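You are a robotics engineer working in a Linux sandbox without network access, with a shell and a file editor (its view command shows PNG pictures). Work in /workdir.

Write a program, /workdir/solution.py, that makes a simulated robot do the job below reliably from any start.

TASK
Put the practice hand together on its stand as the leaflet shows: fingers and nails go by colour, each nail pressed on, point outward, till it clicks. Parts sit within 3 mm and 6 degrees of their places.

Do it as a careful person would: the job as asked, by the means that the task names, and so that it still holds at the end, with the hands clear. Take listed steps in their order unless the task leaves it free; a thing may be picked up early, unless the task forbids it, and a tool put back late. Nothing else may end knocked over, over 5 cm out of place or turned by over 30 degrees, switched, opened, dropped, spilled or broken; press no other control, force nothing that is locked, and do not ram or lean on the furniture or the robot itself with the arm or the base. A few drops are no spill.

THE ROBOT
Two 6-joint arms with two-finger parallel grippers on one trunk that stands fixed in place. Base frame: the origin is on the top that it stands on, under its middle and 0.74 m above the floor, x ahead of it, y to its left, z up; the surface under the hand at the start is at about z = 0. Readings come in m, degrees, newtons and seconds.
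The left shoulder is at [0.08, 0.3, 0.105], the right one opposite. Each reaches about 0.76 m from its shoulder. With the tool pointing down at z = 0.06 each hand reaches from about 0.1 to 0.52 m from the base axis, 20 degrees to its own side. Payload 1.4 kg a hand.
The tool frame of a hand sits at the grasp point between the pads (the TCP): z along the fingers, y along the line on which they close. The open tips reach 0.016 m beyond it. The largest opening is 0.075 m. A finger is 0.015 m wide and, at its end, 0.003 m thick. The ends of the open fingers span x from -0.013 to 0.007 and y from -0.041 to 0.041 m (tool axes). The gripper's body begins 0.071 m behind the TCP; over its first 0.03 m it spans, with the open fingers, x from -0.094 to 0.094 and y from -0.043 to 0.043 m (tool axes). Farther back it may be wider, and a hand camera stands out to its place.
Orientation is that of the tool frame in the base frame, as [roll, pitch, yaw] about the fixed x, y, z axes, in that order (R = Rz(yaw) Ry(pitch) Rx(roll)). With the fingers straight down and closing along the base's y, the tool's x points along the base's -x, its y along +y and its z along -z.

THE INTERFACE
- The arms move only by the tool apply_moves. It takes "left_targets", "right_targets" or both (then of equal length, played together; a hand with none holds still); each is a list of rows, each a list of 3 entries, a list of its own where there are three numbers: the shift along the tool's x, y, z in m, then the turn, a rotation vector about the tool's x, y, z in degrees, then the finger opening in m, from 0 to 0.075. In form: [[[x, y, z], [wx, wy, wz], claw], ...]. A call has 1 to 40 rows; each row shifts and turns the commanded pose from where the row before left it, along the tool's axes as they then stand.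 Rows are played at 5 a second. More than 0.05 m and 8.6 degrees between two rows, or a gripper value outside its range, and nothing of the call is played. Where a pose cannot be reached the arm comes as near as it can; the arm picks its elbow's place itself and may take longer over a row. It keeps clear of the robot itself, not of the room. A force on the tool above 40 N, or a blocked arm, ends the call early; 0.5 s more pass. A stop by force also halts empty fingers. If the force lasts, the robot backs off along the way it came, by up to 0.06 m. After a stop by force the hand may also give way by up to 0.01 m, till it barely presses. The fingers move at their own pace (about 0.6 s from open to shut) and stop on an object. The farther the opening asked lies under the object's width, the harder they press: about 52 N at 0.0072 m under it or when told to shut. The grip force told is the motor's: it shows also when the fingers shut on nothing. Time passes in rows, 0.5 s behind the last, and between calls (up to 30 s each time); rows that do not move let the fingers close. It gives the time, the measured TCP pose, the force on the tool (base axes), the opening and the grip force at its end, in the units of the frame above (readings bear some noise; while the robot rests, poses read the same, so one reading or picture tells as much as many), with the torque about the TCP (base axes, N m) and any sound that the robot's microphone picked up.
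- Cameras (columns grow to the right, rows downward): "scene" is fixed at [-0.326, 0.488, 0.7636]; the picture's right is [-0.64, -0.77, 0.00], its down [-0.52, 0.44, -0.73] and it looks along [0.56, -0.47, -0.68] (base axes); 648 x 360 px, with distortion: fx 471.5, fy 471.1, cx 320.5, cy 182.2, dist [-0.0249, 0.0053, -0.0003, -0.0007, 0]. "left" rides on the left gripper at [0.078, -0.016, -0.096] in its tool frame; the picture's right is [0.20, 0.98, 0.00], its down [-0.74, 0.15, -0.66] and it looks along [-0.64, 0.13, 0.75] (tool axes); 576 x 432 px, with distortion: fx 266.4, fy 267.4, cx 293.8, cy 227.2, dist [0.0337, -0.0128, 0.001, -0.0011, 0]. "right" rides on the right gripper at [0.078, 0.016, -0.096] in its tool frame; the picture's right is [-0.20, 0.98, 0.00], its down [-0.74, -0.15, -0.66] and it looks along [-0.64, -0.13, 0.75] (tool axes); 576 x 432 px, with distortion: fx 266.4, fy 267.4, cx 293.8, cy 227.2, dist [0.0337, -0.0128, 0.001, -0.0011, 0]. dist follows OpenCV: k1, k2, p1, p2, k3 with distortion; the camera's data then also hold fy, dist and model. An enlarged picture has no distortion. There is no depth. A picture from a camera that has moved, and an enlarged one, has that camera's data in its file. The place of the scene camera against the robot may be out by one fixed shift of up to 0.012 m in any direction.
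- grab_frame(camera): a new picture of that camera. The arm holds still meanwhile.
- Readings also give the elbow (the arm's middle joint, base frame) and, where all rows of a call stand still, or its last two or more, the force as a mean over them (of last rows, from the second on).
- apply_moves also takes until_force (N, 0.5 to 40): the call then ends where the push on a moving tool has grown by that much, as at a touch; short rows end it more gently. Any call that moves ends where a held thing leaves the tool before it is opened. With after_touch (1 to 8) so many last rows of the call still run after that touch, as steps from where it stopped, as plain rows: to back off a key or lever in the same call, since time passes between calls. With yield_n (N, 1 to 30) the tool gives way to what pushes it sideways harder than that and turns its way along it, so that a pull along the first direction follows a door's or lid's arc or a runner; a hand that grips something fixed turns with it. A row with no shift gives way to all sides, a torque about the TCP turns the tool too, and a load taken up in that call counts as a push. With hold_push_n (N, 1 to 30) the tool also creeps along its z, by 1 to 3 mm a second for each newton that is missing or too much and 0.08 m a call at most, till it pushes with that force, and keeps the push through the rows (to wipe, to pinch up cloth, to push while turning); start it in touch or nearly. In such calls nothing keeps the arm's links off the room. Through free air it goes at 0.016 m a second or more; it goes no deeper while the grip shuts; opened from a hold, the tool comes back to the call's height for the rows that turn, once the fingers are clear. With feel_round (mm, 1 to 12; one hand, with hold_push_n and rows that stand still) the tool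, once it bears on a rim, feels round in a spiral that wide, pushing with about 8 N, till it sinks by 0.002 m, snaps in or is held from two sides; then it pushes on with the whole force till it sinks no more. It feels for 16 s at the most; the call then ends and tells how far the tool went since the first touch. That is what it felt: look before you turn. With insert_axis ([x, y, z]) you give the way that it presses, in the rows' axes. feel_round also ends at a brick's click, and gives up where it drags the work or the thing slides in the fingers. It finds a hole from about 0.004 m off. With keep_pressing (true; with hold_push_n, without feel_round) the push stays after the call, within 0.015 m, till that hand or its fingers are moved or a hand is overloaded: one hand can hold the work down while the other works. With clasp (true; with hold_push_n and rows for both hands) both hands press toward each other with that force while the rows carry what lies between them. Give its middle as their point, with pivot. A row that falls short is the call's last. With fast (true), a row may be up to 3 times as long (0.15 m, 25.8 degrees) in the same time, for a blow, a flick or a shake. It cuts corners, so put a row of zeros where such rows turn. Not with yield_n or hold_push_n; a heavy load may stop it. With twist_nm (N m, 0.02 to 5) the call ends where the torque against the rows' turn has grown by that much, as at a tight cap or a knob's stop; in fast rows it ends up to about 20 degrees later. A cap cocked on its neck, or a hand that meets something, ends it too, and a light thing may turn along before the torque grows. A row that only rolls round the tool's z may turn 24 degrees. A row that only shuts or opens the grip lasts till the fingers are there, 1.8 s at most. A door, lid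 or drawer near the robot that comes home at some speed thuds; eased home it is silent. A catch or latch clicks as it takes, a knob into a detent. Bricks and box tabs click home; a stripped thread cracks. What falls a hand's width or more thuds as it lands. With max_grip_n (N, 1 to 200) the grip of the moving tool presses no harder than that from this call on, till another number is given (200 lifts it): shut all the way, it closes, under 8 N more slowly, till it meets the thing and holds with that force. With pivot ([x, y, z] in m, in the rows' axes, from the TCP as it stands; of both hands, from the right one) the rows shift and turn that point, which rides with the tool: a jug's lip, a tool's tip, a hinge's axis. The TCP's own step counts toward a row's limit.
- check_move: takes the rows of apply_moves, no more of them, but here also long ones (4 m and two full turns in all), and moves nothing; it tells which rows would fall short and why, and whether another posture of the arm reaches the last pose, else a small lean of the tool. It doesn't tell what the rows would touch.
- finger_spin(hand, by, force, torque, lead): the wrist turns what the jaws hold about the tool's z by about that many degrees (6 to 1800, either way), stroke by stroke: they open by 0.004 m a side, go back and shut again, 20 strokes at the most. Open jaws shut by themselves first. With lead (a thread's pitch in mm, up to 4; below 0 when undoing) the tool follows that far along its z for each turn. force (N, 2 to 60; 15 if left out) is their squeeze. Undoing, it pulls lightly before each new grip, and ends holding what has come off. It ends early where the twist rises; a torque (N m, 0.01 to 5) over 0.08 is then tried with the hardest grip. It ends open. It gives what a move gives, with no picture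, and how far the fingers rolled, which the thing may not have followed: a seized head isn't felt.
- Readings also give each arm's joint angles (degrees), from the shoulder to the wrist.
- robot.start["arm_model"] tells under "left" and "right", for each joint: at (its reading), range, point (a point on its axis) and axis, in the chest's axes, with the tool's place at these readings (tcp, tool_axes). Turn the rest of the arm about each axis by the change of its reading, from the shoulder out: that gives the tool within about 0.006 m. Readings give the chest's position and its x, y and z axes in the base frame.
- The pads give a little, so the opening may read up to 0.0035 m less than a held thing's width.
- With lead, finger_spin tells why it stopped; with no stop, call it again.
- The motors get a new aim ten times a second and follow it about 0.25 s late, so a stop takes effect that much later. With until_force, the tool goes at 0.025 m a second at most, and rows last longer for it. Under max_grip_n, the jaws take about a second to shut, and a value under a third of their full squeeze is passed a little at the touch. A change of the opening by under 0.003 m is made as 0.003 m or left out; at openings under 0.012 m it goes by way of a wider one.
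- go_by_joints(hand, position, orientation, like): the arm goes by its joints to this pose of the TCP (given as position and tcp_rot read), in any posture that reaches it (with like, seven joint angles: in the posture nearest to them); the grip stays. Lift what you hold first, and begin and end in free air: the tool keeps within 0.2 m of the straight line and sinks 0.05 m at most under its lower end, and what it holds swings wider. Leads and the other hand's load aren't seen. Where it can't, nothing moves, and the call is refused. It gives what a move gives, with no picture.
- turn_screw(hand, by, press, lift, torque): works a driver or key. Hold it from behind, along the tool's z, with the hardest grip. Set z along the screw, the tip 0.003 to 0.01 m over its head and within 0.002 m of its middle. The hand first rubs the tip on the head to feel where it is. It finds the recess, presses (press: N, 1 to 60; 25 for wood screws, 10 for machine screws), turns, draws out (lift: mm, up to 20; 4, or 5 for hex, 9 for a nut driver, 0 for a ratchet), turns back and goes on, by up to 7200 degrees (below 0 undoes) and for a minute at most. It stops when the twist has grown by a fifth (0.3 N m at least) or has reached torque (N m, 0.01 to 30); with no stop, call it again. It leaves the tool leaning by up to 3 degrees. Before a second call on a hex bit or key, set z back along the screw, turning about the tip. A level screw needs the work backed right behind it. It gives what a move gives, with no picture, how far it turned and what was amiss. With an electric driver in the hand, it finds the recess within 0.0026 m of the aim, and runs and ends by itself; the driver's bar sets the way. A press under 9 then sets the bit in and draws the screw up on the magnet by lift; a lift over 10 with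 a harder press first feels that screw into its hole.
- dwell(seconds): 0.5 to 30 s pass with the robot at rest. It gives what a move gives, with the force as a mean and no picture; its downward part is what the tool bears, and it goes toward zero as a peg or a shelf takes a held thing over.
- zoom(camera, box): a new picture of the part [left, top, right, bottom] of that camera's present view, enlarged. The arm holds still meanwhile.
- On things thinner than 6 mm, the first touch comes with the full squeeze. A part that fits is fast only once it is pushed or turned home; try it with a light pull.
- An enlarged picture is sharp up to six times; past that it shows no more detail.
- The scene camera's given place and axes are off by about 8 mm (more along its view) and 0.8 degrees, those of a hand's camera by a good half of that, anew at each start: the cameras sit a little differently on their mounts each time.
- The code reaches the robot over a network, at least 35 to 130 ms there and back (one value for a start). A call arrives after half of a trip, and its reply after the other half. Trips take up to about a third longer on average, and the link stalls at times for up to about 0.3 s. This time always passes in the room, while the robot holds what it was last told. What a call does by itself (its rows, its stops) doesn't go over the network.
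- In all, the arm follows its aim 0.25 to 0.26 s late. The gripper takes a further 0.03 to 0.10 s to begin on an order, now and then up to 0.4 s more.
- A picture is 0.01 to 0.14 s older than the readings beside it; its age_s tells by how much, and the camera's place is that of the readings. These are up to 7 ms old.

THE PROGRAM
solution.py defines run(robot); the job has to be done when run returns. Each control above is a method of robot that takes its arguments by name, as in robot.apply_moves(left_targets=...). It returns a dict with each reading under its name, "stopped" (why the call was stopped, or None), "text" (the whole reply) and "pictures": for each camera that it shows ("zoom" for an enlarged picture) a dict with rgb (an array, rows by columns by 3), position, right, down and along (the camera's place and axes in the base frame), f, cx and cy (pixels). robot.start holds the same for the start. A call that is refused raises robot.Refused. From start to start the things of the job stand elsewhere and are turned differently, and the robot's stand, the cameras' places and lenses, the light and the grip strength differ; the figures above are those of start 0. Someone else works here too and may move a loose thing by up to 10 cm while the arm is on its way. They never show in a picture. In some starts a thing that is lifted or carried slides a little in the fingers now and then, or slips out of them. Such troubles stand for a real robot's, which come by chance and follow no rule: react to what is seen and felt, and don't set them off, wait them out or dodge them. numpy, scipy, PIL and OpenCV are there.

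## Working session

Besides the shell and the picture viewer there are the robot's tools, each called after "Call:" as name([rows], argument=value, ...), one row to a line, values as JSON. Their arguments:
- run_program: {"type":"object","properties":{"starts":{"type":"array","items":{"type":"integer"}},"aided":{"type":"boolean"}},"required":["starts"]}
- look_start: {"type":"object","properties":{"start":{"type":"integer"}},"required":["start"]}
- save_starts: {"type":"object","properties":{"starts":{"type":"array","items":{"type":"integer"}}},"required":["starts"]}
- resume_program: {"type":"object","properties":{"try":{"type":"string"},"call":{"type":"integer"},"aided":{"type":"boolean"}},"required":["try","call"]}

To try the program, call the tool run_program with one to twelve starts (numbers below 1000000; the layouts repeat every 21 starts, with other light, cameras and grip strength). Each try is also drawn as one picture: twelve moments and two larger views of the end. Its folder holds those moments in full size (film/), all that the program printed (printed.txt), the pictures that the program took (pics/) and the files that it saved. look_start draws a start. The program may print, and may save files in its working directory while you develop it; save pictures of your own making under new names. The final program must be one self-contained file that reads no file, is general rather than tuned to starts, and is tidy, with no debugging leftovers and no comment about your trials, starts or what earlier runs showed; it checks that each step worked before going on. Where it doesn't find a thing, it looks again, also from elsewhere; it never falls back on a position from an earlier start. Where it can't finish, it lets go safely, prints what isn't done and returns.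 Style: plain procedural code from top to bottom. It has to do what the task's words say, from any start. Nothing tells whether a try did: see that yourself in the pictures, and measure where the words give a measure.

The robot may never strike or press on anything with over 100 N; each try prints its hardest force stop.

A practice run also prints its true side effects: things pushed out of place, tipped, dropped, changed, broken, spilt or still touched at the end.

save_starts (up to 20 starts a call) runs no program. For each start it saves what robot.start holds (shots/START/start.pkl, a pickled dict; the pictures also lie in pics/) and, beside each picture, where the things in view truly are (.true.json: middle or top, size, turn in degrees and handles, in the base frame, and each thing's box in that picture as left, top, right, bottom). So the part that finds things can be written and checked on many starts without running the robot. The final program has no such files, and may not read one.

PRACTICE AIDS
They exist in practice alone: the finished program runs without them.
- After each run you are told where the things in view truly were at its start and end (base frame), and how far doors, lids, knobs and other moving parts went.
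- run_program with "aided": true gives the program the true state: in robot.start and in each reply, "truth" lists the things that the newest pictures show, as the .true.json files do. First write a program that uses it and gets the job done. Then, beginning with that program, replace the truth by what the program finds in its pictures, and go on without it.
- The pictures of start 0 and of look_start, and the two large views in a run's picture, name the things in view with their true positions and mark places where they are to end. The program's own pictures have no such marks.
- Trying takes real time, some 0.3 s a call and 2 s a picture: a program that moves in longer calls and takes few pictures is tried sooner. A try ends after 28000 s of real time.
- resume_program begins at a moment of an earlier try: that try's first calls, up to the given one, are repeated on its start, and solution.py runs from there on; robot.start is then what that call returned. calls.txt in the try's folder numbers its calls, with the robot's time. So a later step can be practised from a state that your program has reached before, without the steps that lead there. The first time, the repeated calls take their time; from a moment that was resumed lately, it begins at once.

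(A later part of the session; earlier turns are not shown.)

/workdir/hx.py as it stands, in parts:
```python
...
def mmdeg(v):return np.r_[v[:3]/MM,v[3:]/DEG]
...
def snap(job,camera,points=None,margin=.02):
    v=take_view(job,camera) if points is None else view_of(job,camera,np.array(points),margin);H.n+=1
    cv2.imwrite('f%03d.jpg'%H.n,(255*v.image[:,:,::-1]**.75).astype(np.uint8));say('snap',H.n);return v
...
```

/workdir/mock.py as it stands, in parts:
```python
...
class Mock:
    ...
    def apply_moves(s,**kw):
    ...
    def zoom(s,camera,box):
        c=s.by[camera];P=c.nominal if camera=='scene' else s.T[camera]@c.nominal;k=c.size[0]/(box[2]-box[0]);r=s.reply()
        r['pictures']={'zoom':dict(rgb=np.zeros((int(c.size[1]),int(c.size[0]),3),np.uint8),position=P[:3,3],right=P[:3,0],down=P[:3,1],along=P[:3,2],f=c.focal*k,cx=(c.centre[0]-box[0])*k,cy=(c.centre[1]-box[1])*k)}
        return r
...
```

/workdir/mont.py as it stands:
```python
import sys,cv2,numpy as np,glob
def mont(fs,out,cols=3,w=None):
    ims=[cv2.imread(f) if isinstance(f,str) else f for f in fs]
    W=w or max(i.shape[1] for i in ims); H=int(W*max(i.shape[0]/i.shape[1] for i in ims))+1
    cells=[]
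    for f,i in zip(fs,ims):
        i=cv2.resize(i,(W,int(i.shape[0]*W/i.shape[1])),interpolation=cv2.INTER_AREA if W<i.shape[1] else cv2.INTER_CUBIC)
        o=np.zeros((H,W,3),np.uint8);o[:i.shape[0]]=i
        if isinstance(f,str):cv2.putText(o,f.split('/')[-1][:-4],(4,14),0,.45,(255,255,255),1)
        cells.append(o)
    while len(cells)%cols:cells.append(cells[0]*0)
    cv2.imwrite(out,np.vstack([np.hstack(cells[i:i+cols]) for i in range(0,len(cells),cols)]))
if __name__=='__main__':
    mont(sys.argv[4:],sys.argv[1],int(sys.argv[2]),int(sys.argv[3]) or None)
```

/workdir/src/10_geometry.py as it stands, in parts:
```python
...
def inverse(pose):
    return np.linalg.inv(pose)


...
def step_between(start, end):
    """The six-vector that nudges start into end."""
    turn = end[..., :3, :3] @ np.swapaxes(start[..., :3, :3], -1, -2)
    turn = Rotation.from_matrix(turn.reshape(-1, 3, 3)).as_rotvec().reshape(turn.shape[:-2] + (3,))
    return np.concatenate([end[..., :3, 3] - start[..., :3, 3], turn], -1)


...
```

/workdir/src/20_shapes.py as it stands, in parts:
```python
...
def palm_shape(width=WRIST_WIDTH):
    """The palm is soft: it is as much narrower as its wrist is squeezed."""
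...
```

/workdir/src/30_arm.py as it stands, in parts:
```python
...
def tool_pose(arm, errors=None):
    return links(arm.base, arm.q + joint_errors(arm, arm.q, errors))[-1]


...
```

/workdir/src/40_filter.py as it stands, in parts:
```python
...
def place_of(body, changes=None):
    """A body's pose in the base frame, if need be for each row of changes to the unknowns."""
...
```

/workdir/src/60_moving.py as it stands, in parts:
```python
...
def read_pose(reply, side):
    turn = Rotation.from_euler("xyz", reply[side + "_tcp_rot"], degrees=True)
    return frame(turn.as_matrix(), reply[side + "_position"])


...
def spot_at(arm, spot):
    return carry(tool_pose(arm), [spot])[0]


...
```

```bash
cd /workdir && cut -c1-160 runs/027_start19/log.txt | head -62; echo; grep -v 'snap' runs/027_start1/log.txt | cut -c1-160 | sed -n '1,75p' | grep -v 'jaws'
```

```text
[0] leaflet [0.598, 0.039, 0.133] -77.0
[4] fit 1 left left jaws m1.00 n46 s1.0 [ 3.5  0.6  1.2  0.2 -0.2  0.1]
[5] fit 2 left left jaws m1.00 n63 s2.6 [ 2.   0.3 -0.6 -0.1  0.1  0.3]
[6] fit 3 left left jaws m1.00 n80 s2.1 [ 0.7  0.1 -0.2 -0.   0.1  0.1]
[13] fit 4 right right jaws m1.00 n46 s1.4 [-1.   1.9  6.5 -0.  -0.2  0. ]
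[14] fit 5 right right jaws m1.00 n61 s1.3 [ 0.8 -0.1 -0.2  0.1  0.1 -0.1]
[16] fit 6 right right jaws m1.00 n74 s1.6 [ 0.4 -0.1 -0.1 -0.   0.  -0. ]
[19] snap 7
[19] leaflet [0.598, 0.039, 0.133] -77.0
[19] snap 8
[19] snap 9
[26] fit 10 right blue finger m0.94 n80 s2.6 [-1.8  9.7  3.8  2.9 -4.2  1.8]
[30] fit 11 right yellow finger m0.85 n80 s2.8 [-2.1  4.1  8.7  0.8 -1.3 -1.3]
[33] fit 12 right blue finger m0.99 n100 s5.5 [-6.6 10.6 -2.8  0.9  0.7  0.6]
[36] fit 13 right yellow finger m0.87 n59 s1.5 [-1.4  1.3 -0.1 -0.2 -0.1  0. ]
[42] fit 14 right stand m1.00 n69 s3.6 [ 1.6 -8.4 -1.5  0.5  0.2 -2.2]
[54] fit 15 left blue finger m0.95 n97 s1.4 [ 4.5  8.3 -0.4  1.4  0.1  1.9]
[58] fit 16 left yellow finger m0.94 n84 s2.2 [ 1.3  3.8 -2.   0.5  0.7 -0.8]
[62] fit 17 left blue finger m1.00 n98 s2.1 [ 1.6 -1.4  0.  -0.2 -0.1  0.3]
[69] fit 18 left yellow finger m0.93 n79 s2.2 [ 0.6  2.4 -1.  -0.2  0.1  0.3]
[75] fit 19 left stand m0.99 n70 s2.6 [-0.1  0.8 -1.9 -0.4  0.2 -0.6]
[75] leaflet [0.598, 0.039, 0.133] -77.0
[75] CHECKPOINT 40
[75] advance palm [226.1  55.2 -13.8  -0.    0.5  28.7] seated False clicked False T [299. 395.  11.] yaw 114 tilt 0
[75] pick left [  0.  -46.1  18.  -90.    0.  180. ] cost 0.1
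[79] fit 20 left palm m0.95 n61 s3.3 [ 5.1 -7.5 -0.6 -0.   0.1 -2.4]
[80] fit 21 left palm m0.97 n63 s1.3 [ 0.4 -0.5 -0.2 -0.   0.2 -0.1]
[87] fit 22 left palm m0.10 n6 s0.2 [-0.   0.   0.  -1.  -0.5  0.4]
[87] fit 23 left palm m0.08 n5 s0.3 [-0.3 -0.   1.7 -1.2  1.9 -0.6]
[89] STOPPED stopped in row 5 (left hand): the held thing left the tool; the commanded pose is now the measured one
[89] SETBACK the palm slipped out of the jaws
[94] fit 24 left palm m0.96 n108 s2.7 [ 4.1 -4.8  0.7  0.4  0.3 -1.4]
[98] fit 25 left palm m0.91 n102 s3.2 [-2.2 -3.3 -1.  -0.3  0.6 -0.1]
[98] advance palm [213.4  35.4 -12.8   0.2   0.1  22.2] seated False clicked False T [312. 387.  11.] yaw 109 tilt 0
[98] pick left [  0.  -46.1  18.  -90.    0.  180. ] cost 0.1
[101] fit 26 left palm m0.97 n63 s1.4 [ 0.7 -0.7 -0.4 -0.1 -0.  -0.1]
[102] fit 27 left palm m0.94 n60 s1.9 [ 0.2 -0.7 -0.2 -0.1  0.  -0. ]
[107] fit 28 left palm m0.20 n12 s0.8 [-0.1  0.2  0.5 -4.6 -0.9 -0.2]
[107] fit 29 left palm m0.16 n10 s0.7 [-0.6  0.   3.3 -4.1  2.2  0.4]
[110] fit 30 left stand m0.18 n8 s0.4 [ 0.2  0.1 -0.2 -0.   0.   0. ]
[110] SETBACK the stand is not where it was
[122] fit 31 right stand m0.99 n104 s4.1 [-2.8 -6.3  1.   1.   0.4 -2.1]
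[125] fit 32 right stand m0.96 n78 s4.5 [ 2.1  4.6  1.2  0.7  0.1 -0.1]
[125] advance palm [231.1  56.  374.5 -60.3 -13.6  25.1] seated False clicked False T [284. 399. 399.] yaw 115 tilt 61
[136] fit 33 left stand m0.23 n11 s1.0 [-0.8 -0.  -0.4  0.   0.2  0.1]
[136] SETBACK the stand is not where it was
[138] STOPPED stopped in row 4 (left hand): the held thing left the tool; the commanded pose is now the measured one
[138] SETBACK the palm slipped out of the jaws
[140] fit 34 left stand m0.59 n45 s1.3 [-2.2 -2.6 -0.1 -0.   0.2 -1.4]
[144] fit 35 left stand m0.52 n33 s1.5 [ 0.7 -1.9  0.2 -0.3 -0.1 -0. ]
[146] fit 36 left palm m0.31 n35 s2.8 [ 2.1 -8.1  0.8 -0.  -0.4 -1.3]
[152] fit 37 left palm m0.33 n37 s3.7 [ -2.4 -11.6   0.5  -0.1   0.1   1.5]
[152] advance palm [-1.  -8.5 14.1 -0.1 -0.   2.3] seated False clicked False T [338. 166.  37.] yaw 89 tilt 17
[152] pick left [ -0.  -44.6  18.9 -90.    0.  171. ] cost 0.1
[158] fit 38 left palm m0.59 n34 s3.2 [ 0.5 -9.5  0.   0.   0.  -2.2]
[159] fit 39 left palm m0.48 n31 s0.8 [-0.6  0.2 -0.1  0.1  0.1  0. ]
[165] fit 40 left palm m0.16 n11 s1.3 [ 0.1 -0.5 -0.6  6.9 -1.   1.7]
[165] fit 41 left palm m0.15 n9 s1.5 [ 0.8 -0.8 -5.4  7.5 -6.  -0.2]
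[167] fit 42 left stand m0.06 n2 s0.3 [ 0.  -0.2  0.1 -0.  -0.  -0.1]
[167] SETBACK the stand is not where it was
[179] fit 43 right stand m0.99 n71 s3.2 [ 1.5 -5.3 -1.1  0.5  0.5 -2.4]
[183] fit 44 right stand m1.00 n101 s2.5 [-0.9  1.9 -0.5  0.4  0.2  0.4]

[0] leaflet [0.58, -0.344, 0.133] 175.0
[19] leaflet [0.58, -0.344, 0.133] 175.0
[25] fit 10 right purple finger m0.96 n81 s1.0 [-2.5 -2.7  5.3 -0.7  0.6 -0.9]
[29] fit 11 right green finger m0.97 n104 s2.9 [-3.1  8.1 -8.1  1.6 -0.2  0. ]
[33] fit 12 right purple finger m0.91 n86 s3.5 [-2.   5.5  4.9  0.7 -0.9 -0.2]
[39] fit 13 right green finger m0.93 n96 s2.0 [ 0.6 -2.9  0.5 -0.5  0.1  0.1]
[49] fit 14 right stand m0.95 n69 s3.7 [-8.1 -0.9 -3.1  0.2  0.5 -1.7]
[59] fit 15 left yellow finger m0.96 n96 s1.7 [-7.5  0.7  6.  -0.6  2.   0.3]
[65] fit 16 left green finger m0.99 n102 s4.4 [ 8.1  9.1 -3.9  1.6  1.4 -0.7]
[73] fit 17 left yellow finger m0.95 n94 s2.6 [-0.2 -3.3 -0.8 -0.9 -0.3 -0.2]
[78] fit 18 left green finger m0.98 n92 s2.6 [-0.4  1.5  0.6 -0.5  0.1  0.2]
[83] fit 19 left stand m0.85 n62 s4.7 [-3.3 -5.9 -5.6 -0.4  1.3  0.4]
[83] leaflet [0.58, -0.344, 0.133] 175.0
[83] CHECKPOINT 42
[83] advance palm [223.8 165.1 -10.7   0.1  -0.2 -13.1] seated False clicked False T [712.  81.  11.] yaw -6 tilt 0
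[83] drag left [-45.2   5.   15.8] 9 [668.   94.7  30.3 -78.6  25.  145. ] [-16.9  63.3  37.9  41.   20.   62.8] [-100.   70.    0.]
[88] fit 20 left palm m0.75 n84 s4.5 [ 0.5 -7.9 -6.   0.   0.9 -1.8]
[88] SETBACK the left arm cannot reach
[91] advance palm [224.  158.8 -11.3   0.1   0.1 -14.8] seated False clicked False T [712.  81.  11.] yaw -6 tilt 0
[91] drag left [-45.2   5.   15.8] 9 [670.6  88.2  30.2 -63.9  25.  145. ] [-19.8  62.9  39.2  36.5   8.7  48.8] [-110.   80.    0.]
[93] fit 21 left palm m0.79 n89 s3.0 [-1.4 -3.5 -2.5 -0.1  0.2 -0.2]
[94] fit 22 left palm m0.82 n92 s5.2 [-1.6 -4.7 -0.4 -0.1  0.1 -0.3]
[104] touch [ -4.2   4.5 -10.8   0.9  -0.    1.1] T [712.  81.  11.] yaw -6 tilt 0
[106] dragging [  2.3  -1.  -10.9   0.4  -0.1   0.5] [670.1  95.3   5.1] T [709.  82.  11.] yaw -7 tilt 0
[107] dragging [  2.7  -5.1 -10.7  -0.3  -0.2  -0.2] [660.6 101.    5.4] T [700.  86.  11.] yaw -8 tilt 0
[108] dragging [  1.  -11.8 -10.   -1.2   0.1  -1.2] [648.9 114.    6. ] T [688.  96.  11.] yaw -10 tilt 0
[110] dragging [  1.2 -10.7 -10.   -1.3   0.1  -1.2] [629.1 125.1   5.9] T [669. 106.  11.] yaw -11 tilt 0
[111] dragging [  1.2 -11.6  -9.5  -1.3   0.6  -1.1] [619.  134.3   6.3] T [659. 114.  11.] yaw -13 tilt 0
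[112] dragging [ -4.3  -2.4 -16.1   0.1   2.   -0.2] [593.2 153.9  -0.5] T [643. 121.  11.] yaw -15 tilt 0
[114] dragging [ -4.7  -3.3 -15.2   0.    1.9  -0.5] [572.8 163.1   0.4] T [643. 121.  11.] yaw -15 tilt 0
[115] dragging [ -4.6  -0.8 -15.   -0.2   2.2  -0. ] [562.9 165.6   0.6] T [643. 121.  11.] yaw -15 tilt 0
[123] fit 33 left palm m0.93 n104 s2.9 [ 4.6 -7.8  1.2 -0.2 -0.5 -1.3]
[130] fit 34 left palm m1.00 n112 s1.6 [ 1.6 -1.2  0.8 -0.  -0.2 -0.1]
[130] advance palm [160.9 205.  -11.1   0.1  -0.4 -23. ] seated False clicked False T [643. 121.  11.] yaw -15 tilt 0
[130] drag left [  0.  -19.1  18.8] 9 [644.5  98.8  34.2 -63.9  15.  145. ] [-17.7  62.1  36.6  46.5  15.5  46.1] [-80.  50.   0.]
[133] fit 35 left palm m0.89 n100 s2.2 [-1.  -2.8 -0.4 -0.2  0.1 -0.2]
[135] fit 36 left palm m0.83 n93 s5.2 [-1.8 -4.1  0.7 -0.1  0.1 -0.3]
[145] touch [-3.1 -0.3 -1.8  1.3  1.2  0.2] T [643. 121.  11.] yaw -15 tilt 0
[146] dragging [ 1.  -3.9 -4.9  0.5 -0.3 -0.1] [649.8 102.7  14.5] T [643. 121.  11.] yaw -15 tilt 0
[147] dragging [ 2.4 -8.8 -4.8 -0.9 -0.5 -0.8] [651.4 107.4  14.5] T [643. 121.  11.] yaw -15 tilt 0
[148] dragging [  1.3 -15.5  -5.4  -0.8  -0.5  -1.5] [640.3 110.7  14. ] T [636. 127.  11.] yaw -17 tilt 0
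[149] dragging [  6.9 -13.1  -2.6  -1.4  -1.8  -1.5] [626.2 123.   16.9] T [624. 138.  11.] yaw -16 tilt 0
[150] dragging [ 7.  -9.9 -2.4 -1.3 -1.6 -1. ] [616.3 126.4  17.1] T [616. 142.  11.] yaw -19 tilt 0
[152] dragging [ 6.  -7.2 -1.4 -0.5 -1.3 -1. ] [595.3 139.4  18.2] T [607. 146.  10.] yaw -21 tilt 0
[153] dragging [ 3.4 -3.9 -3.2 -0.6 -0.3 -0.4] [582.4 142.8  16.3] T [606. 146.  10.] yaw -21 tilt 0
[154] dragging [ 3.6  1.5 -6.   0.3 -0.1  0.2] [572.6 148.6  13.5] T [606. 146.  10.] yaw -21 tilt 0
[158] fit 47 left palm m1.00 n112 s2.3 [ 5.6 -3.8 -0.2 -0.   0.  -1.5]
[165] fit 48 left palm m0.93 n104 s1.4 [-0.2 -1.  -0.6 -0.4 -0.1 -0. ]
[165] advance palm [127.9 235.8 -11.4  -0.1  -0.1 -29.1] seated False clicked False T [606. 146.  11.] yaw -21 tilt 0
[165] drag left [ 0.  19.1 18.8] 9 [624.  162.7  34.6 -43.8  -0.  145. ] [-10.5  56.7  44.8  48.2  18.4  28.4] [-90.  30.   0.]
[172] fit 49 left palm m0.88 n98 s2.2 [ 0.1 -2.7 -0.1 -0.  -0.1 -0.4]
[173] fit 50 left palm m0.86 n96 s2.1 [-1.  -1.1 -0.7 -0.   0.2 -0.1]
[181] touch [-2.5  1.3 -2.8  0.6  0.8  0.2] T [606. 146.  11.] yaw -21 tilt 0
[182] dragging [-1.3 -5.6 -4.3  0.6  0.1 -0.6] [625.2 164.   14.7] T [606. 147.  11.] yaw -21 tilt 0
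[183] dragging [ 6.8 -9.2 -3.8 -0.8 -1.5 -0.8] [613.8 170.1  15.4] T [599. 151.  11.] yaw -18 tilt 0
[184] dragging [ 8.1 -6.8 -2.3 -0.6 -1.5 -0.5] [605.  172.6  16.9] T [592. 154.  11.] yaw -16 tilt 0
[185] dragging [10.  -5.4 -1.4 -0.5 -2.  -0.5] [597.1 174.1  17.8] T [587. 155.  11.] yaw -13 tilt 0
[186] dragging [10.8 -3.2 -1.3 -0.4 -2.2 -0.1] [587.9 176.3  17.9] T [579. 157.  11.] yaw -11 tilt 0
[188] dragging [12.3 -4.5 -1.1  0.1 -2.8 -0.6] [569.7 185.3  18.2] T [562. 163.  11.] yaw -6 tilt 0
[189] dragging [10.9 -2.8 -0.5 -0.  -2.4 -0.1] [558.2 187.   18.7] T [552. 164.  11.] yaw -3 tilt 0
[190] dragging [12.  -1.2 -0.6 -0.  -2.3 -0.1] [549.2 188.6  18.6] T [545. 166.  11.] yaw 0 tilt 0
[194] fit 61 left palm m0.95 n106 s2.4 [ 5.6 -4.5  0.1 -0.2 -0.2 -1.9]
[199] fit 62 left palm m0.91 n102 s1.6 [ 1.4 -0.9  0.7  0.1 -0.3 -0.2]
[199] advance palm [ 68.3 265.  -11.4  -0.   -0.3  -7.5] seated False clicked False T [544. 166.  11.] yaw 1 tilt 0
[199] pick left [   0.   -58.    18.8   90.     0.  -162. ] cost 3.2
[208] fit 63 left palm m0.88 n99 s2.8 [ 0.4 -2.7  0.  -0.4 -0.3 -0.1]
[209] fit 64 left palm m0.94 n105 s3.5 [ 1.5  0.4  0.5 -0.2 -0.3  0. ]
[216] fit 65 left palm m0.18 n13 s1.2 [ 0.3 -0.1 -0.7 -0.4  5.9 -0.6]
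[216] fit 66 left palm m0.04 n3 s0.2 [ 0.1 -0.1 -0.8 -0.9  0.3 -0.6]
```

```bash
cd /workdir && python3 mont.py v/a.png 4 420 runs/027_start19/f0{21,22,23,28,30}.jpg runs/027_start1/f0{64,65,66}.jpg; grep -n "palm" runs/017_start19/log.txt runs/017_start10/log.txt runs/016_start10/log.txt | cut -c1-220 | head -40; grep -n "squeeze\|palm" src_old1/*.py | head -20
```

```text
runs/017_start19/log.txt:8:[14] fit 8 left palm match 0.98 n 110 surprise 0.9 [-3.67 -3.78 -1.31 -0.49  1.38 -0.28]
runs/017_start19/log.txt:9:[17] fit 9 left palm match 0.99 n 111 surprise 1.6 [ 1.22 -0.35  0.22  0.04  0.13  0.17]
runs/017_start19/log.txt:10:[21] fit 10 left palm match 0.94 n 105 surprise 1.7 [-0.16  1.68 -0.09  0.06  0.02 -0.13]
runs/017_start19/log.txt:11:[25] fit 11 left palm match 0.92 n 103 surprise 1.7 [-0.43  0.08  0.84  0.19 -0.02  0.16]
runs/017_start19/log.txt:12:[29] fit 12 left palm match 0.96 n 108 surprise 1.3 [ 0.03  1.    0.41  0.17 -0.05 -0.13]
runs/017_start19/log.txt:13:[36] fit 13 left palm match 0.99 n 111 surprise 1.6 [ 1.06 -0.42  0.11  0.02 -0.15  0.13]
runs/017_start19/log.txt:20:[66] fit 20 left palm match 0.96 n 66 surprise 1.0 [ 0.15  0.44  0.03 -0.   -0.03 -0.28]
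runs/017_start19/log.txt:21:[67] fit 21 left palm match 0.95 n 61 surprise 1.8 [-0.26 -0.9   0.03 -0.09  0.12  0.05]
runs/017_start19/log.txt:22:[71] at grasp palm [-1.09  0.   -0.96 -0.06  0.11 -0.18] F [-0.4, -0.6, -1.0] open 64.8 grip 0
runs/017_start19/log.txt:24:[75] fit 22 left palm match 0.64 n 44 surprise 3.6 [ 0.87 -0.45 -3.04  0.88 -1.36  0.3 ]
runs/017_start19/log.txt:27:[78] fit 24 left palm match 0.68 n 47 surprise 1.2 [ 0.49  0.06 -0.37  0.   -0.82 -0.1 ]
runs/017_start19/log.txt:30:[84] hover palm [-1.14  0.9  21.78  0.15  0.19  0.05]
runs/017_start19/log.txt:43:[96] fit 27 left palm match 0.46 n 32 surprise 0.8 [-0.04 -0.13  0.11 -0.22 -0.06 -0.14]
runs/017_start19/log.txt:44:[99] fit 28 left palm match 0.97 n 89 surprise 1.5 [-0.38 -1.36  0.8  -0.73  1.08 -0.97]
runs/017_start19/log.txt:45:[99] put palm [-0.69  1.21  0.96  1.41  0.68 -1.34] {'name': 'practice palm', 'centre': [0.33, 0.17, 0.023], 'size': [0.103, 0.151, 0.021], 'yaw': 86.0, 'tilt': 0, 'foot_top_z': [0.012, 0.033]
runs/017_start19/log.txt:46:[100] fit 29 left palm match 1.00 n 112 surprise 1.1 [ 0.66  0.23  0.08 -0.31 -0.23 -0.1 ]
runs/017_start19/log.txt:47:[103] fit 30 left palm match 1.00 n 112 surprise 1.5 [ 1.03 -0.34  0.27  0.07 -0.29  0.3 ]
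runs/017_start19/log.txt:48:[107] fit 31 left palm match 0.96 n 108 surprise 0.8 [ 0.54 -0.   -0.07 -0.1  -0.15 -0.11]
runs/017_start19/log.txt:55:[130] fit 35 left palm match 0.97 n 99 surprise 1.8 [ 1.34  0.58  0.08  0.07 -0.1  -0.03]
runs/017_start19/log.txt:57:[131] fit 37 left palm match 1.00 n 102 surprise 1.9 [ 0.51  0.19 -0.37  0.   -0.03  0.03]
runs/017_start19/log.txt:58:[136] fit 38 left palm match 0.99 n 95 surprise 0.5 [-0.08  0.23  0.02  0.   -0.01  0.05]
runs/017_start19/log.txt:82:[171] fit 44 left palm match 1.00 n 13 surprise 0.8 [-0.62  0.17 -0.28  0.03  0.12  0.05]
runs/017_start19/log.txt:84:[172] fit 46 left palm None
runs/017_start19/log.txt:85:[178] fit 47 left palm None
runs/017_start19/log.txt:110:[205] fit 53 left palm match 0.96 n 22 surprise 1.2 [-0.84  0.09 -0.36  0.07  0.11 -0.07]
runs/017_start19/log.txt:112:[206] fit 55 left palm match 0.67 n 10 surprise 0.8 [-0.02  0.24  0.03  0.1  -0.01 -0.05]
runs/017_start19/log.txt:113:[211] fit 56 left palm match 0.62 n 8 surprise 1.6 [-0.54 -0.61 -0.13 -0.04  0.06 -0.22]
runs/017_start10/log.txt:8:[15] fit 8 left palm match 1.00 n 112 surprise 1.9 [-2.95  9.53 -2.36  1.68  0.62 -4.69]
runs/017_start10/log.txt:9:[17] fit 9 left palm match 0.99 n 111 surprise 1.9 [-1.02  0.84  0.1   0.51 -0.3   0.01]
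runs/017_start10/log.txt:10:[22] fit 10 left palm match 1.00 n 112 surprise 2.5 [ 2.11 -0.06  1.08  0.25 -0.38 -0.39]
runs/017_start10/log.txt:11:[25] fit 11 left palm match 0.93 n 104 surprise 2.1 [-0.33  0.12  1.01  0.2  -0.17  0.08]
runs/017_start10/log.txt:12:[30] fit 12 left palm match 1.00 n 112 surprise 0.9 [ 0.54  0.26  0.38  0.09 -0.01 -0.16]
runs/017_start10/log.txt:13:[37] fit 13 left palm match 1.00 n 112 surprise 1.4 [ 0.97 -0.55  0.16  0.02 -0.15  0.01]
runs/017_start10/log.txt:18:[61] fit 18 left palm match 0.93 n 104 surprise 1.1 [-0.59 -0.39  0.14 -0.04  0.02 -0.  ]
runs/017_start10/log.txt:19:[62] fit 19 left palm match 0.96 n 107 surprise 1.7 [-0.86 -0.56 -0.16 -0.08  0.1  -0.05]
runs/017_start10/log.txt:20:[66] at grasp palm [-0.19 -1.51 -0.12 -0.32  0.01  0.12] F [0.1, -0.7, -0.6] open 64.6 grip 0
runs/017_start10/log.txt:22:[70] fit 20 left palm match 0.74 n 66 surprise 2.2 [-0.2   0.63 -0.76 -0.54  0.07 -0.8 ]
runs/017_start10/log.txt:26:[75] fit 22 left palm match 0.17 n 7 surprise 1.5 [ 0.17  0.    0.36  0.22 -1.2   0.05]
runs/017_start10/log.txt:29:[81] hover palm [ 2.52 -4.33 21.59 -0.86 -0.46 -0.44]
runs/017_start10/log.txt:32:[87] fit 25 left palm None
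src_old1/10_geometry.py:1:"""Put the practice hand together on its stand: palm, then fingers, then nails.
src_old1/20_shapes.py:53:def palm_shape():
src_old1/20_shapes.py:105:def seat_on_palm(colour):
src_old1/90_job.py:35:    job.palm = new_body(job, "palm", "palm", palm_shape())
```

View /workdir/v/a.png

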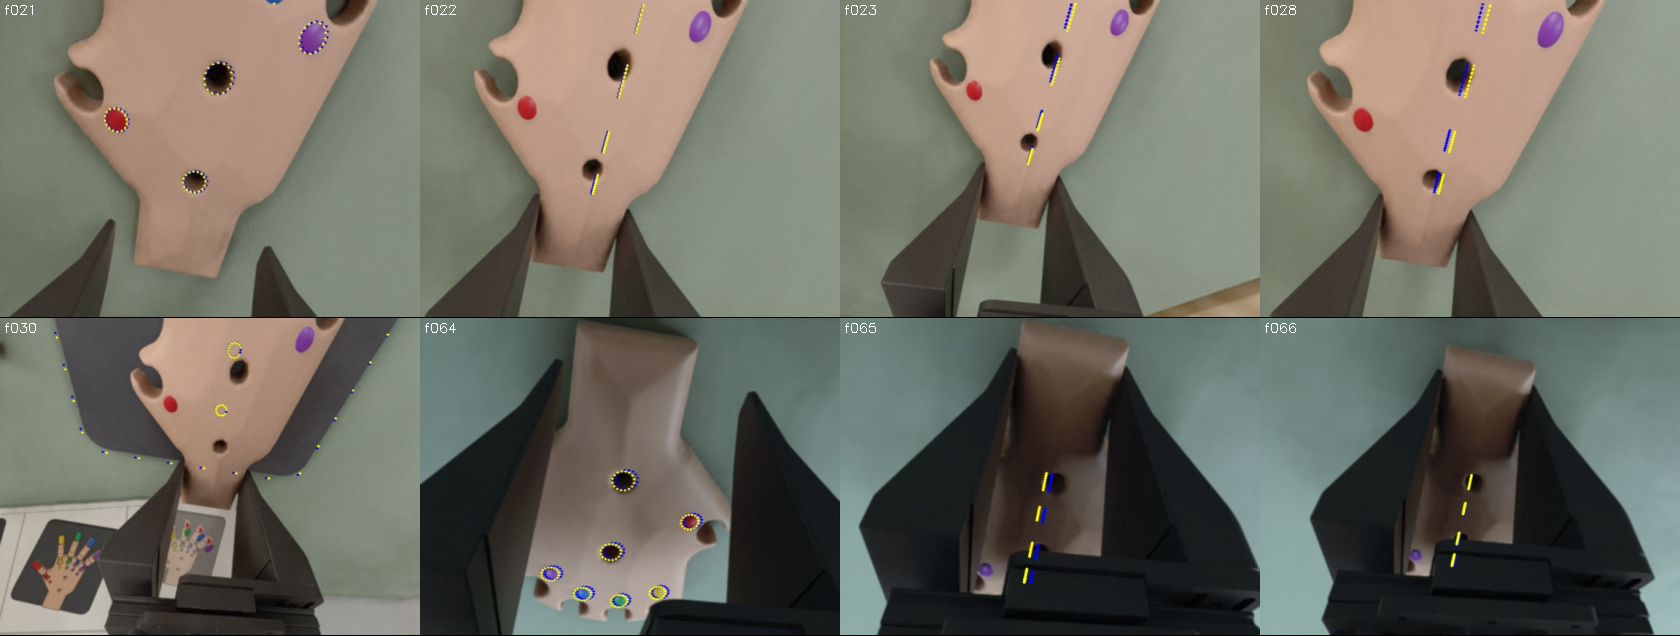

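```bash
cd /workdir && sed -n '22,46p' runs/017_start19/log.txt | cut -c1-150; grep -c slipped runs/027_start*/log.txt; grep -v 'snap\|dragging' runs/027_start1/log.txt | cut -c1-150 | sed -n '62,100p'
```

```text
[71] at grasp palm [-1.09  0.   -0.96 -0.06  0.11 -0.18] F [-0.4, -0.6, -1.0] open 64.8 grip 0
[74] closed F [-0.3, 0.1, -0.4] open 45.6 grip 18
[75] fit 22 left palm match 0.64 n 44 surprise 3.6 [ 0.87 -0.45 -3.04  0.88 -1.36  0.3 ]
[75] held F [-1.0, -0.3, -2.7] open 45.6 grip 17 [-0.73 -0.77  2.91  0.01 -1.63 -0.42]
[77] fit 23 left stand match 0.95 n 19 surprise 1.3 [-0.51  0.87 -0.27  0.09  0.13 -0.07]
[78] fit 24 left palm match 0.68 n 47 surprise 1.2 [ 0.49  0.06 -0.37  0.   -0.82 -0.1 ]
[78] fit 25 left stand match 1.00 n 13 surprise 0.7 [-0.24  0.27 -0.17  0.03  0.07 -0.02]
[84] fit 26 left stand match 0.93 n 13 surprise 0.7 [-0.27 -0.31 -0.04 -0.02  0.06  0.  ]
[84] hover palm [-1.14  0.9  21.78  0.15  0.19  0.05]
[87] hover [ 0.03 -0.15 20.32 -0.16 -0.05  0.04] F [1.4, -0.6, -1.8] open 45.6 grip 17
[87]  down [-0.29  1.42 18.58  0.24  0.05  0.06] F [-1.1, -0.6, -1.5] open 45.6 grip 17
[88]  down [ 1.39  0.51 17.59  0.14 -0.06 -0.37] F [1.3, -1.5, -2.4] open 45.6 grip 16
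[89]  down [ 0.04 -0.18 14.88  0.15  0.05  0.02] F [-0.5, 0.4, -2.0] open 45.6 grip 17
[90]  down [ 0.35 -0.34 11.5  -0.14 -0.15  0.22] F [1.7, -0.5, -2.3] open 45.8 grip 17
[90]  down [-0.15 -0.28  9.71 -0.14  0.14 -0.01] F [-1.2, 1.4, -1.3] open 45.8 grip 18
[91]  down [-0.07 -0.45  9.74 -0.23 -0.05  0.31] F [0.4, 0.3, -1.2] open 45.6 grip 16
[92]  down [-0.56 -0.97  8.64 -0.23  0.05  0.32] F [0.7, -0.2, -1.5] open 45.6 grip 17
[94]  down [-0.94 -0.68  4.03 -0.43  0.34 -0.04] F [1.3, 0.5, 1.7] open 48.4 grip 22
[94]  down [-0.15 -0.58  3.03 -0.22 -0.05  0.15] F [0.7, -0.2, 0.6] open 48.4 grip 22
[95]  down [-0.42 -0.49  2.13 -0.22  0.04  0.05] F [-0.9, 1.0, 2.3] open 48.4 grip 22
[96]  down [-0.42 -0.9   1.96 -0.32  0.04  0.04] F [1.2, -0.5, 2.8] open 48.4 grip 22
[96] fit 27 left palm match 0.46 n 32 surprise 0.8 [-0.04 -0.13  0.11 -0.22 -0.06 -0.14]
[99] fit 28 left palm match 0.97 n 89 surprise 1.5 [-0.38 -1.36  0.8  -0.73  1.08 -0.97]
[99] put palm [-0.69  1.21  0.96  1.41  0.68 -1.34] {'name': 'practice palm', 'centre': [0.33, 0.17, 0.023], 'size': [0.103, 0.151, 0.021], 'yaw': 86.
[100] fit 29 left palm match 1.00 n 112 surprise 1.1 [ 0.66  0.23  0.08 -0.31 -0.23 -0.1 ]
runs/027_start1/log.txt:0
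runs/027_start19/log.txt:3
[265] advance palm [-335.7  273.1  -12.2   -0.1   -0.6  177.5] seated False clicked False T [152. 125.  11.] yaw -174 tilt 0
[265] pick right [ -0.  -44.6  18.9 -90.    0.  171. ] cost 0.9
[271] fit 74 right palm m0.96 n46 s4.8 [-4.5 -2.1 -1.8 -0.4  0.3 -0. ]
[272] fit 75 right palm m0.93 n51 s2.7 [ 0.8 -1.3 -1.  -0.3 -0.  -0. ]
[282] SETBACK the jaws missed the palm
[287] fit 76 right palm m0.99 n111 s2.7 [ 7.1 -0.1  0.8  0.3  0.3 -1. ]
[292] fit 77 right palm m0.91 n102 s4.0 [ 0.9  2.5  3.4  0.5 -0.3 -0.5]
[292] advance palm [-335.3  271.6  -12.8   -0.3   -0.2  177.7] seated False clicked False T [152. 125.  11.] yaw -174 tilt 0
[292] pick right [ -0.  -44.6  18.9 -90.    0.  171. ] cost 0.9
[299] fit 78 right palm m0.92 n49 s2.1 [-0.8 -0.8 -1.2 -0.2  0.1  0.1]
[300] fit 79 right palm m0.86 n55 s1.8 [-0.4  0.2 -0.8 -0.1  0.  -0.1]
[310] SETBACK the jaws missed the palm
[316] fit 80 right palm m0.84 n94 s3.5 [ 7.2  2.2  2.   0.7 -0.  -1.1]
[329] fit 81 right palm m0.93 n104 s2.1 [-0.2 -1.9  0.2 -0.1 -0.1 -0.2]
[329] advance palm [-334.9  272.5  -12.8   -0.3   -0.4  177.5] seated False clicked False T [152. 125.  11.] yaw -174 tilt 0
[329] pick right [ -0.  -44.6  18.9 -90.    0.  171. ] cost 0.9
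[334] fit 82 right palm m0.96 n53 s2.5 [-1.  -1.3 -1.3 -0.3  0.1 -0. ]
[336] fit 83 right palm m0.94 n60 s2.1 [-0.4 -0.5 -0.9 -0.1  0.  -0. ]
[346] SETBACK the jaws missed the palm
[350] fit 84 right palm m0.97 n109 s3.1 [ 7.4 -2.5  1.3  0.4  0.1 -1.3]
[356] fit 85 right palm m0.97 n109 s2.0 [-1.4  2.1  0.4  0.3 -0.   0. ]
[356] advance palm [-334.8  271.7  -12.9   -0.2   -0.3  177.6] seated False clicked False T [152. 125.  11.] yaw -174 tilt 0
[356] pick right [ -0.  -53.6  18.9 -90.    0.  171. ] cost 0.9
[362] fit 86 right palm m0.94 n45 s1.9 [-1.7 -0.5 -0.7 -0.1  0.1 -0. ]
[363] fit 87 right palm m0.90 n35 s0.7 [ 0.3 -0.2  0.2 -0.  -0.   0. ]
[374] SETBACK the jaws missed the palm
[377] fit 88 right palm m0.99 n111 s2.3 [ 3.1 -3.8  0.7  0.1  0.5 -0.9]
[383] fit 89 right palm m0.98 n110 s1.8 [ 1.5  1.5  0.1  0.2 -0.1 -0.3]
[383] advance palm [-336.2  271.5  -13.1   -0.    -0.3  177.8] seated False clicked False T [152. 125.  11.] yaw -174 tilt 0
[383] pick right [ -0.  -44.6  18.9 -90.    0.  171. ] cost 0.9
[388] fit 90 right palm m0.94 n45 s0.6 [ 0.5  0.1 -0.2 -0.  -0.   0. ]
[389] fit 91 right palm m0.90 n36 s0.3 [ 0.1  0.1  0.1 -0.  -0.  -0. ]
[400] SETBACK the jaws missed the palm
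[406] fit 92 right palm m0.93 n99 s2.0 [ 3.8 -3.3  0.6  0.1  0.3 -0.9]
[412] fit 93 right palm m0.97 n109 s2.0 [ 1.3  1.5  1.3  0.3 -0.2 -0.2]
[412] advance palm [-336.1  271.7  -13.    -0.2   -0.2  177.9] seated False clicked False T [152. 125.  11.] yaw -174 tilt 0
[412] pick right [ -0.  -44.6  18.9 -90.    0.  171. ] cost 0.9
[419] fit 94 right palm m0.95 n102 s2.3 [-0.4  0.4 -1.3 -0.   0.  -0. ]
[420] fit 95 right palm m0.95 n79 s1.9 [-0.2 -0.2 -0.7 -0.1  0.  -0.2]
```

```bash
cd /workdir && grep -n "max_grip" runs/027_start1/calls.txt | tail -12 | cut -c1-330;  grep -n "max_grip" runs/017_start19/calls.txt | head -8 | cut -c1-330; python3 mont.py v/a.png 4 420 runs/027_start1/f0{74,75,78,79}.jpg; ls runs/027_start1
```

```text
calls.txt
ck42.pkl
f001.jpg
f002.jpg
f003.jpg
f004.jpg
f005.jpg
f006.jpg
f007.jpg
f008.jpg
f009.jpg
f010.jpg
f011.jpg
f012.jpg
f013.jpg
f014.jpg
f015.jpg
f016.jpg
f017.jpg
f018.jpg
f019.jpg
f020.jpg
f021.jpg
f022.jpg
f023.jpg
f024.jpg
f025.jpg
f026.jpg
f027.jpg
f028.jpg
f029.jpg
f030.jpg
f031.jpg
f032.jpg
f033.jpg
f034.jpg
f035.jpg
f036.jpg
f037.jpg
f038.jpg
f039.jpg
f040.jpg
f041.jpg
f042.jpg
f043.jpg
f044.jpg
f045.jpg
f046.jpg
f047.jpg
f048.jpg
f049.jpg
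f050.jpg
f051.jpg
f052.jpg
f053.jpg
f054.jpg
f055.jpg
f056.jpg
f057.jpg
f058.jpg
f059.jpg
f060.jpg
f061.jpg
f062.jpg
f063.jpg
f064.jpg
f065.jpg
f066.jpg
f067.jpg
f068.jpg
f069.jpg
f070.jpg
f071.jpg
f072.jpg
f073.jpg
f074.jpg
f075.jpg
f076.jpg
f077.jpg
f078.jpg
f079.jpg
f080.jpg
f081.jpg
f082.jpg
f083.jpg
f084.jpg
f085.jpg
f086.jpg
f087.jpg
f088.jpg
f089.jpg
f090.jpg
f091.jpg
f092.jpg
f093.jpg
f094.jpg
f095.jpg
f096.jpg
f097.jpg
f098.jpg
film
film.png
log.txt
pics
printed.txt
solution.py
```

View /workdir/v/a.png

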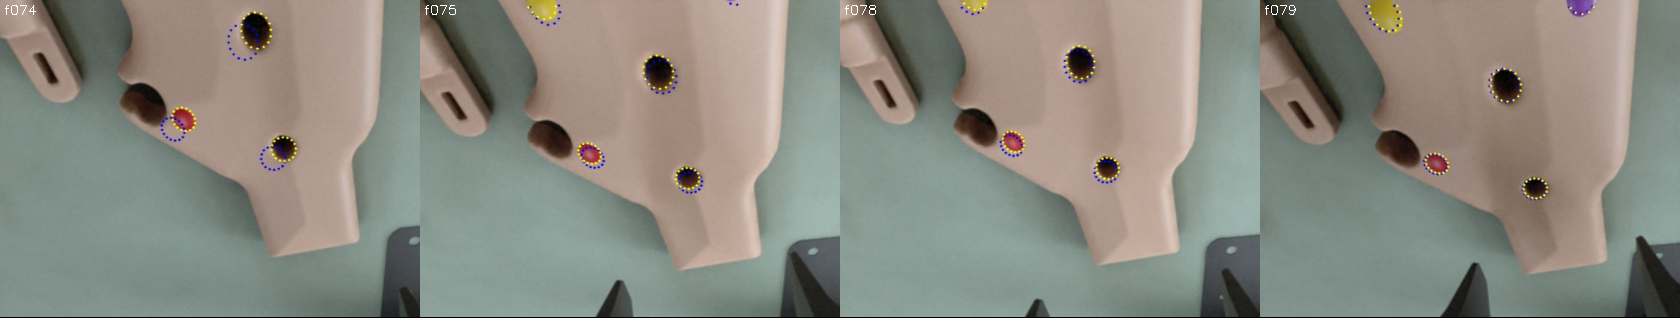

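```bash
cd /workdir && cat > ed.py <<'E'
def sub(name,*pairs):
    import glob
    p=name if '/' in name or name.endswith('.py') else glob.glob('/workdir/src/%s*.py'%name)[0]
    s=open(p).read()
    for a,b in zip(pairs[::2],pairs[1::2]):
        assert a in s,(p,a);s=s.replace(a,b)
    open(p,'w').write(s)
E
python3 - <<'E'
from ed import sub
sub('85','palm_shape(arm.opening)','palm_shape(arm.opening / MM)','''    if not 0.7 * width''','''    say('shut', arm.opening * 1000, mmdeg(step_between(body.pose, inverse(tool_pose(arm)) @ place_of(body)))[:0], tr(body))
    if not 0.7 * width''')
sub('70','if np.abs(arm.q - rest).max() > 3 * DEG:','if arm.load is None and np.abs(arm.q - rest).max() > 3 * DEG:')
sub('86','''    say('touch', mmdeg(step_between(tools[0], tool_pose(arm))), tr(body)); snap(job, arm.camera); snap(job, job.scene, [spot_at(arm, TIP)], .1)
''','''    say('touch', mmdeg(step_between(tools[0], tool_pose(arm))), tr(body))
''','''        snap(job, job.scene, [spot_at(arm, TIP)], .1)
''','')
E
sed -n '196,215p' runs/027_start1/calls.txt | cut -c1-200; python3 mont.py v/a.png 4 420 runs/027_start1/f0{23,24,29,30,37,38,44,45}.jpg
```

```text
196 253.0 s apply_moves
197 253.7 s apply_moves
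198 255.7 s apply_moves
199 256.6 s apply_moves
200 258.9 s apply_moves
201 258.9 s zoom
202 264.9 s apply_moves
203 264.9 s zoom
204 270.6 s apply_moves
205 270.6 s zoom
206 272.1 s apply_moves
207 272.1 s zoom
208 274.4 s apply_moves
209 275.1 s apply_moves
210 275.9 s apply_moves
211 276.6 s apply_moves
212 277.4 s apply_moves
213 278.1 s apply_moves
214 278.9 s apply_moves
215 279.6 s apply_moves
```

View /workdir/v/a.png

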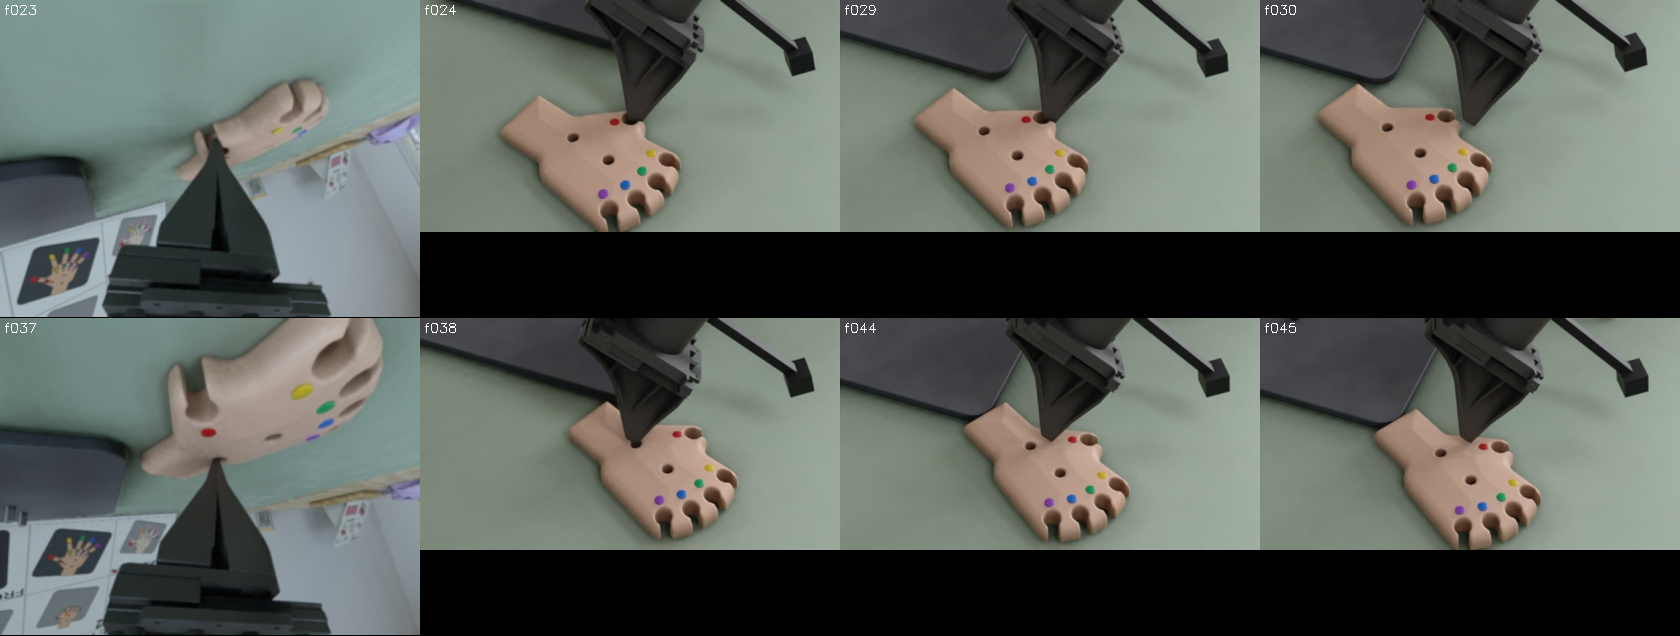

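```bash
cd /workdir && cat > solution.py <<'E'
import sys; sys.path.insert(0,'/workdir')
from ex import *
def run(robot):
    s=robot.start;T=read_pose(s,'right');print(s['right_position'],s['right_tcp_rot'])
    d=(T[:3,:3].T@[0,0,-.006]).tolist();rows=[[d,[0,0,0],.066]]*4
    r=robot.check_move(right_targets=rows);print({k:v for k,v in r.items() if k not in('truth','pictures')})
    r=robot.apply_moves(right_targets=rows);print(r['text'])
    r=robot.apply_moves(right_targets=[[[0,0,0],[0,0,0],0.]]*7,max_grip_n=40);print(r['text'])
    im=robot.zoom(camera='scene',box=[300,40,560,184])['pictures']['zoom']['rgb'];cv2.imwrite('a.jpg',im[:,:,::-1])
E
```

```text
(no output)
```

Call:
resume_program(try="027_start1", call=207, aided=true)

```text
start 1: the program ran to its end; ended at 278 s after 4 calls; force stops 0; side effects: none; picture: runs/028_start1/film.png
truly, at the start (base frame, m): hand stand middle [0.508, -0.066, 0.015], turned 9.0 degrees; practice palm middle [0.712, 0.081, 0.011], turned -6.0 degrees; red ball thumb middle [0.04, 0.122, 0.008], turned -101.0 degrees; yellow ball finger middle [0.3, 0.124, 0.008], turned 8.0 degrees; green ball finger middle [0.092, -0.014, 0.008], turned -22.0 degrees; blue ball finger middle [0.352, 0.148, 0.008], turned 15.0 degrees; purple ball finger middle [0.226, 0.085, 0.008], turned 3.0 degrees; red almond nail middle [0.336, 0.011, 0.006], turned -155.0 degrees; yellow almond nail middle [0.176, 0.032, 0.006], turned 51.0 degrees; green almond nail middle [0.377, 0.07, 0.006], turned 52.0 degrees; blue almond nail middle [0.277, -0.236, 0.006], turned 4.0 degrees; purple almond nail middle [0.203, -0.147, 0.006], turned 79.0 degrees; leaflet middle [0.58, -0.344, 0.133], turned 175.0 degrees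; tip holder middle [0.245, -0.047, 0.01], turned 0.0 degrees
truly, at the end (base frame, m): hand stand middle [0.508, -0.066, 0.015], turned 9.0 degrees; practice palm middle [0.152, 0.125, 0.011], turned -174.0 degrees; red ball thumb middle [0.04, 0.122, 0.008], turned -101.0 degrees; yellow ball finger middle [0.3, 0.124, 0.008], turned 8.0 degrees; green ball finger middle [0.092, -0.014, 0.008], turned -22.0 degrees; blue ball finger middle [0.352, 0.148, 0.008], turned 15.0 degrees; purple ball finger middle [0.226, 0.085, 0.008], turned 3.0 degrees; red almond nail middle [0.336, 0.011, 0.006], turned -155.0 degrees; yellow almond nail middle [0.176, 0.032, 0.006], turned 51.0 degrees; green almond nail middle [0.377, 0.07, 0.006], turned 52.0 degrees; blue almond nail middle [0.277, -0.236, 0.006], turned 4.0 degrees; purple almond nail middle [0.203, -0.147, 0.006], turned 79.0 degrees; tip holder middle [0.245, -0.047, 0.01], turned 0.0 degrees
[0.1353, 0.1697, 0.0743] [-179.5, 12.8, -86.4]
{'stopped': None, 'text': 'every row is in reach', 'every row is in reach': ''}
t: 273.5
left_position: [0.2974, 0.4094, 0.4492]
left_tcp_rot: [179.9, 63.0, -155.1]
left_wrist_force: [1.0, 0.9, 0.1]
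left_wrist_torque: [-0.02, 0.03, 0.02]
left_opening: 0.0614
left_finger_force: 0.0
left_joint angles: [-24.4, -10.7, 0.0, 46.9, 80.8, 90.5, 0.2]
left_elbow: [0.033, 0.288, 0.364]
right_position: [0.1349, 0.1694, 0.0461]
right_tcp_rot: [-179.6, 12.2, -86.4]
right_wrist_force: [0.1, 1.6, 1.3]
right_wrist_torque: [-0.01, 0.01, -0.02]
right_opening: 0.0658
right_finger_force: 0.0
right_joint angles: [81.3, 47.7, 0.0, 54.4, 65.9, 87.8, -12.0]
right_elbow: [0.0929, -0.087, 0.2831]
right joints allow a turn about the tool's z of: [130.0, -110.0]
chest position: [-0.0, 0.0001, 0.1049]
chest axes: [[1.0, 0.0, 0.0], [0.0, 1.0, 0.0], [0.0, 0.0, 1.0]]
t: 277.4
left_position: [0.2974, 0.4094, 0.4492]
left_tcp_rot: [-180.0, 63.0, -155.0]
left_wrist_force: [0.2, 0.4, 0.3]
left_mean force: [0.17, 0.08, 0.49]
left_wrist_torque: [-0.01, -0.01, 0.0]
left_opening: 0.0614
left_finger_force: 0.0
left_joint angles: [-24.4, -10.7, 0.0, 46.9, 80.8, 90.5, 0.2]
left_elbow: [0.033, 0.288, 0.364]
right_position: [0.1354, 0.1696, 0.0472]
right_tcp_rot: [-179.3, 12.3, -86.4]
right_wrist_force: [0.5, -1.3, -0.4]
right_mean force: [-0.07, -0.9, -0.2]
right_wrist_torque: [0.01, -0.01, 0.03]
right_opening: 0.0
right_finger_force: 41.5
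right_joint angles: [81.3, 47.5, 0.0, 54.5, 65.8, 88.1, -12.0]
right_elbow: [0.0918, -0.0879, 0.283]
right joints allow a turn about the tool's z of: [130.0, -110.0]
chest position: [-0.0, 0.0001, 0.1049]
chest axes: [[1.0, 0.0, 0.0], [0.0, 1.0, 0.0], [0.0, 0.0, 1.0]]
```

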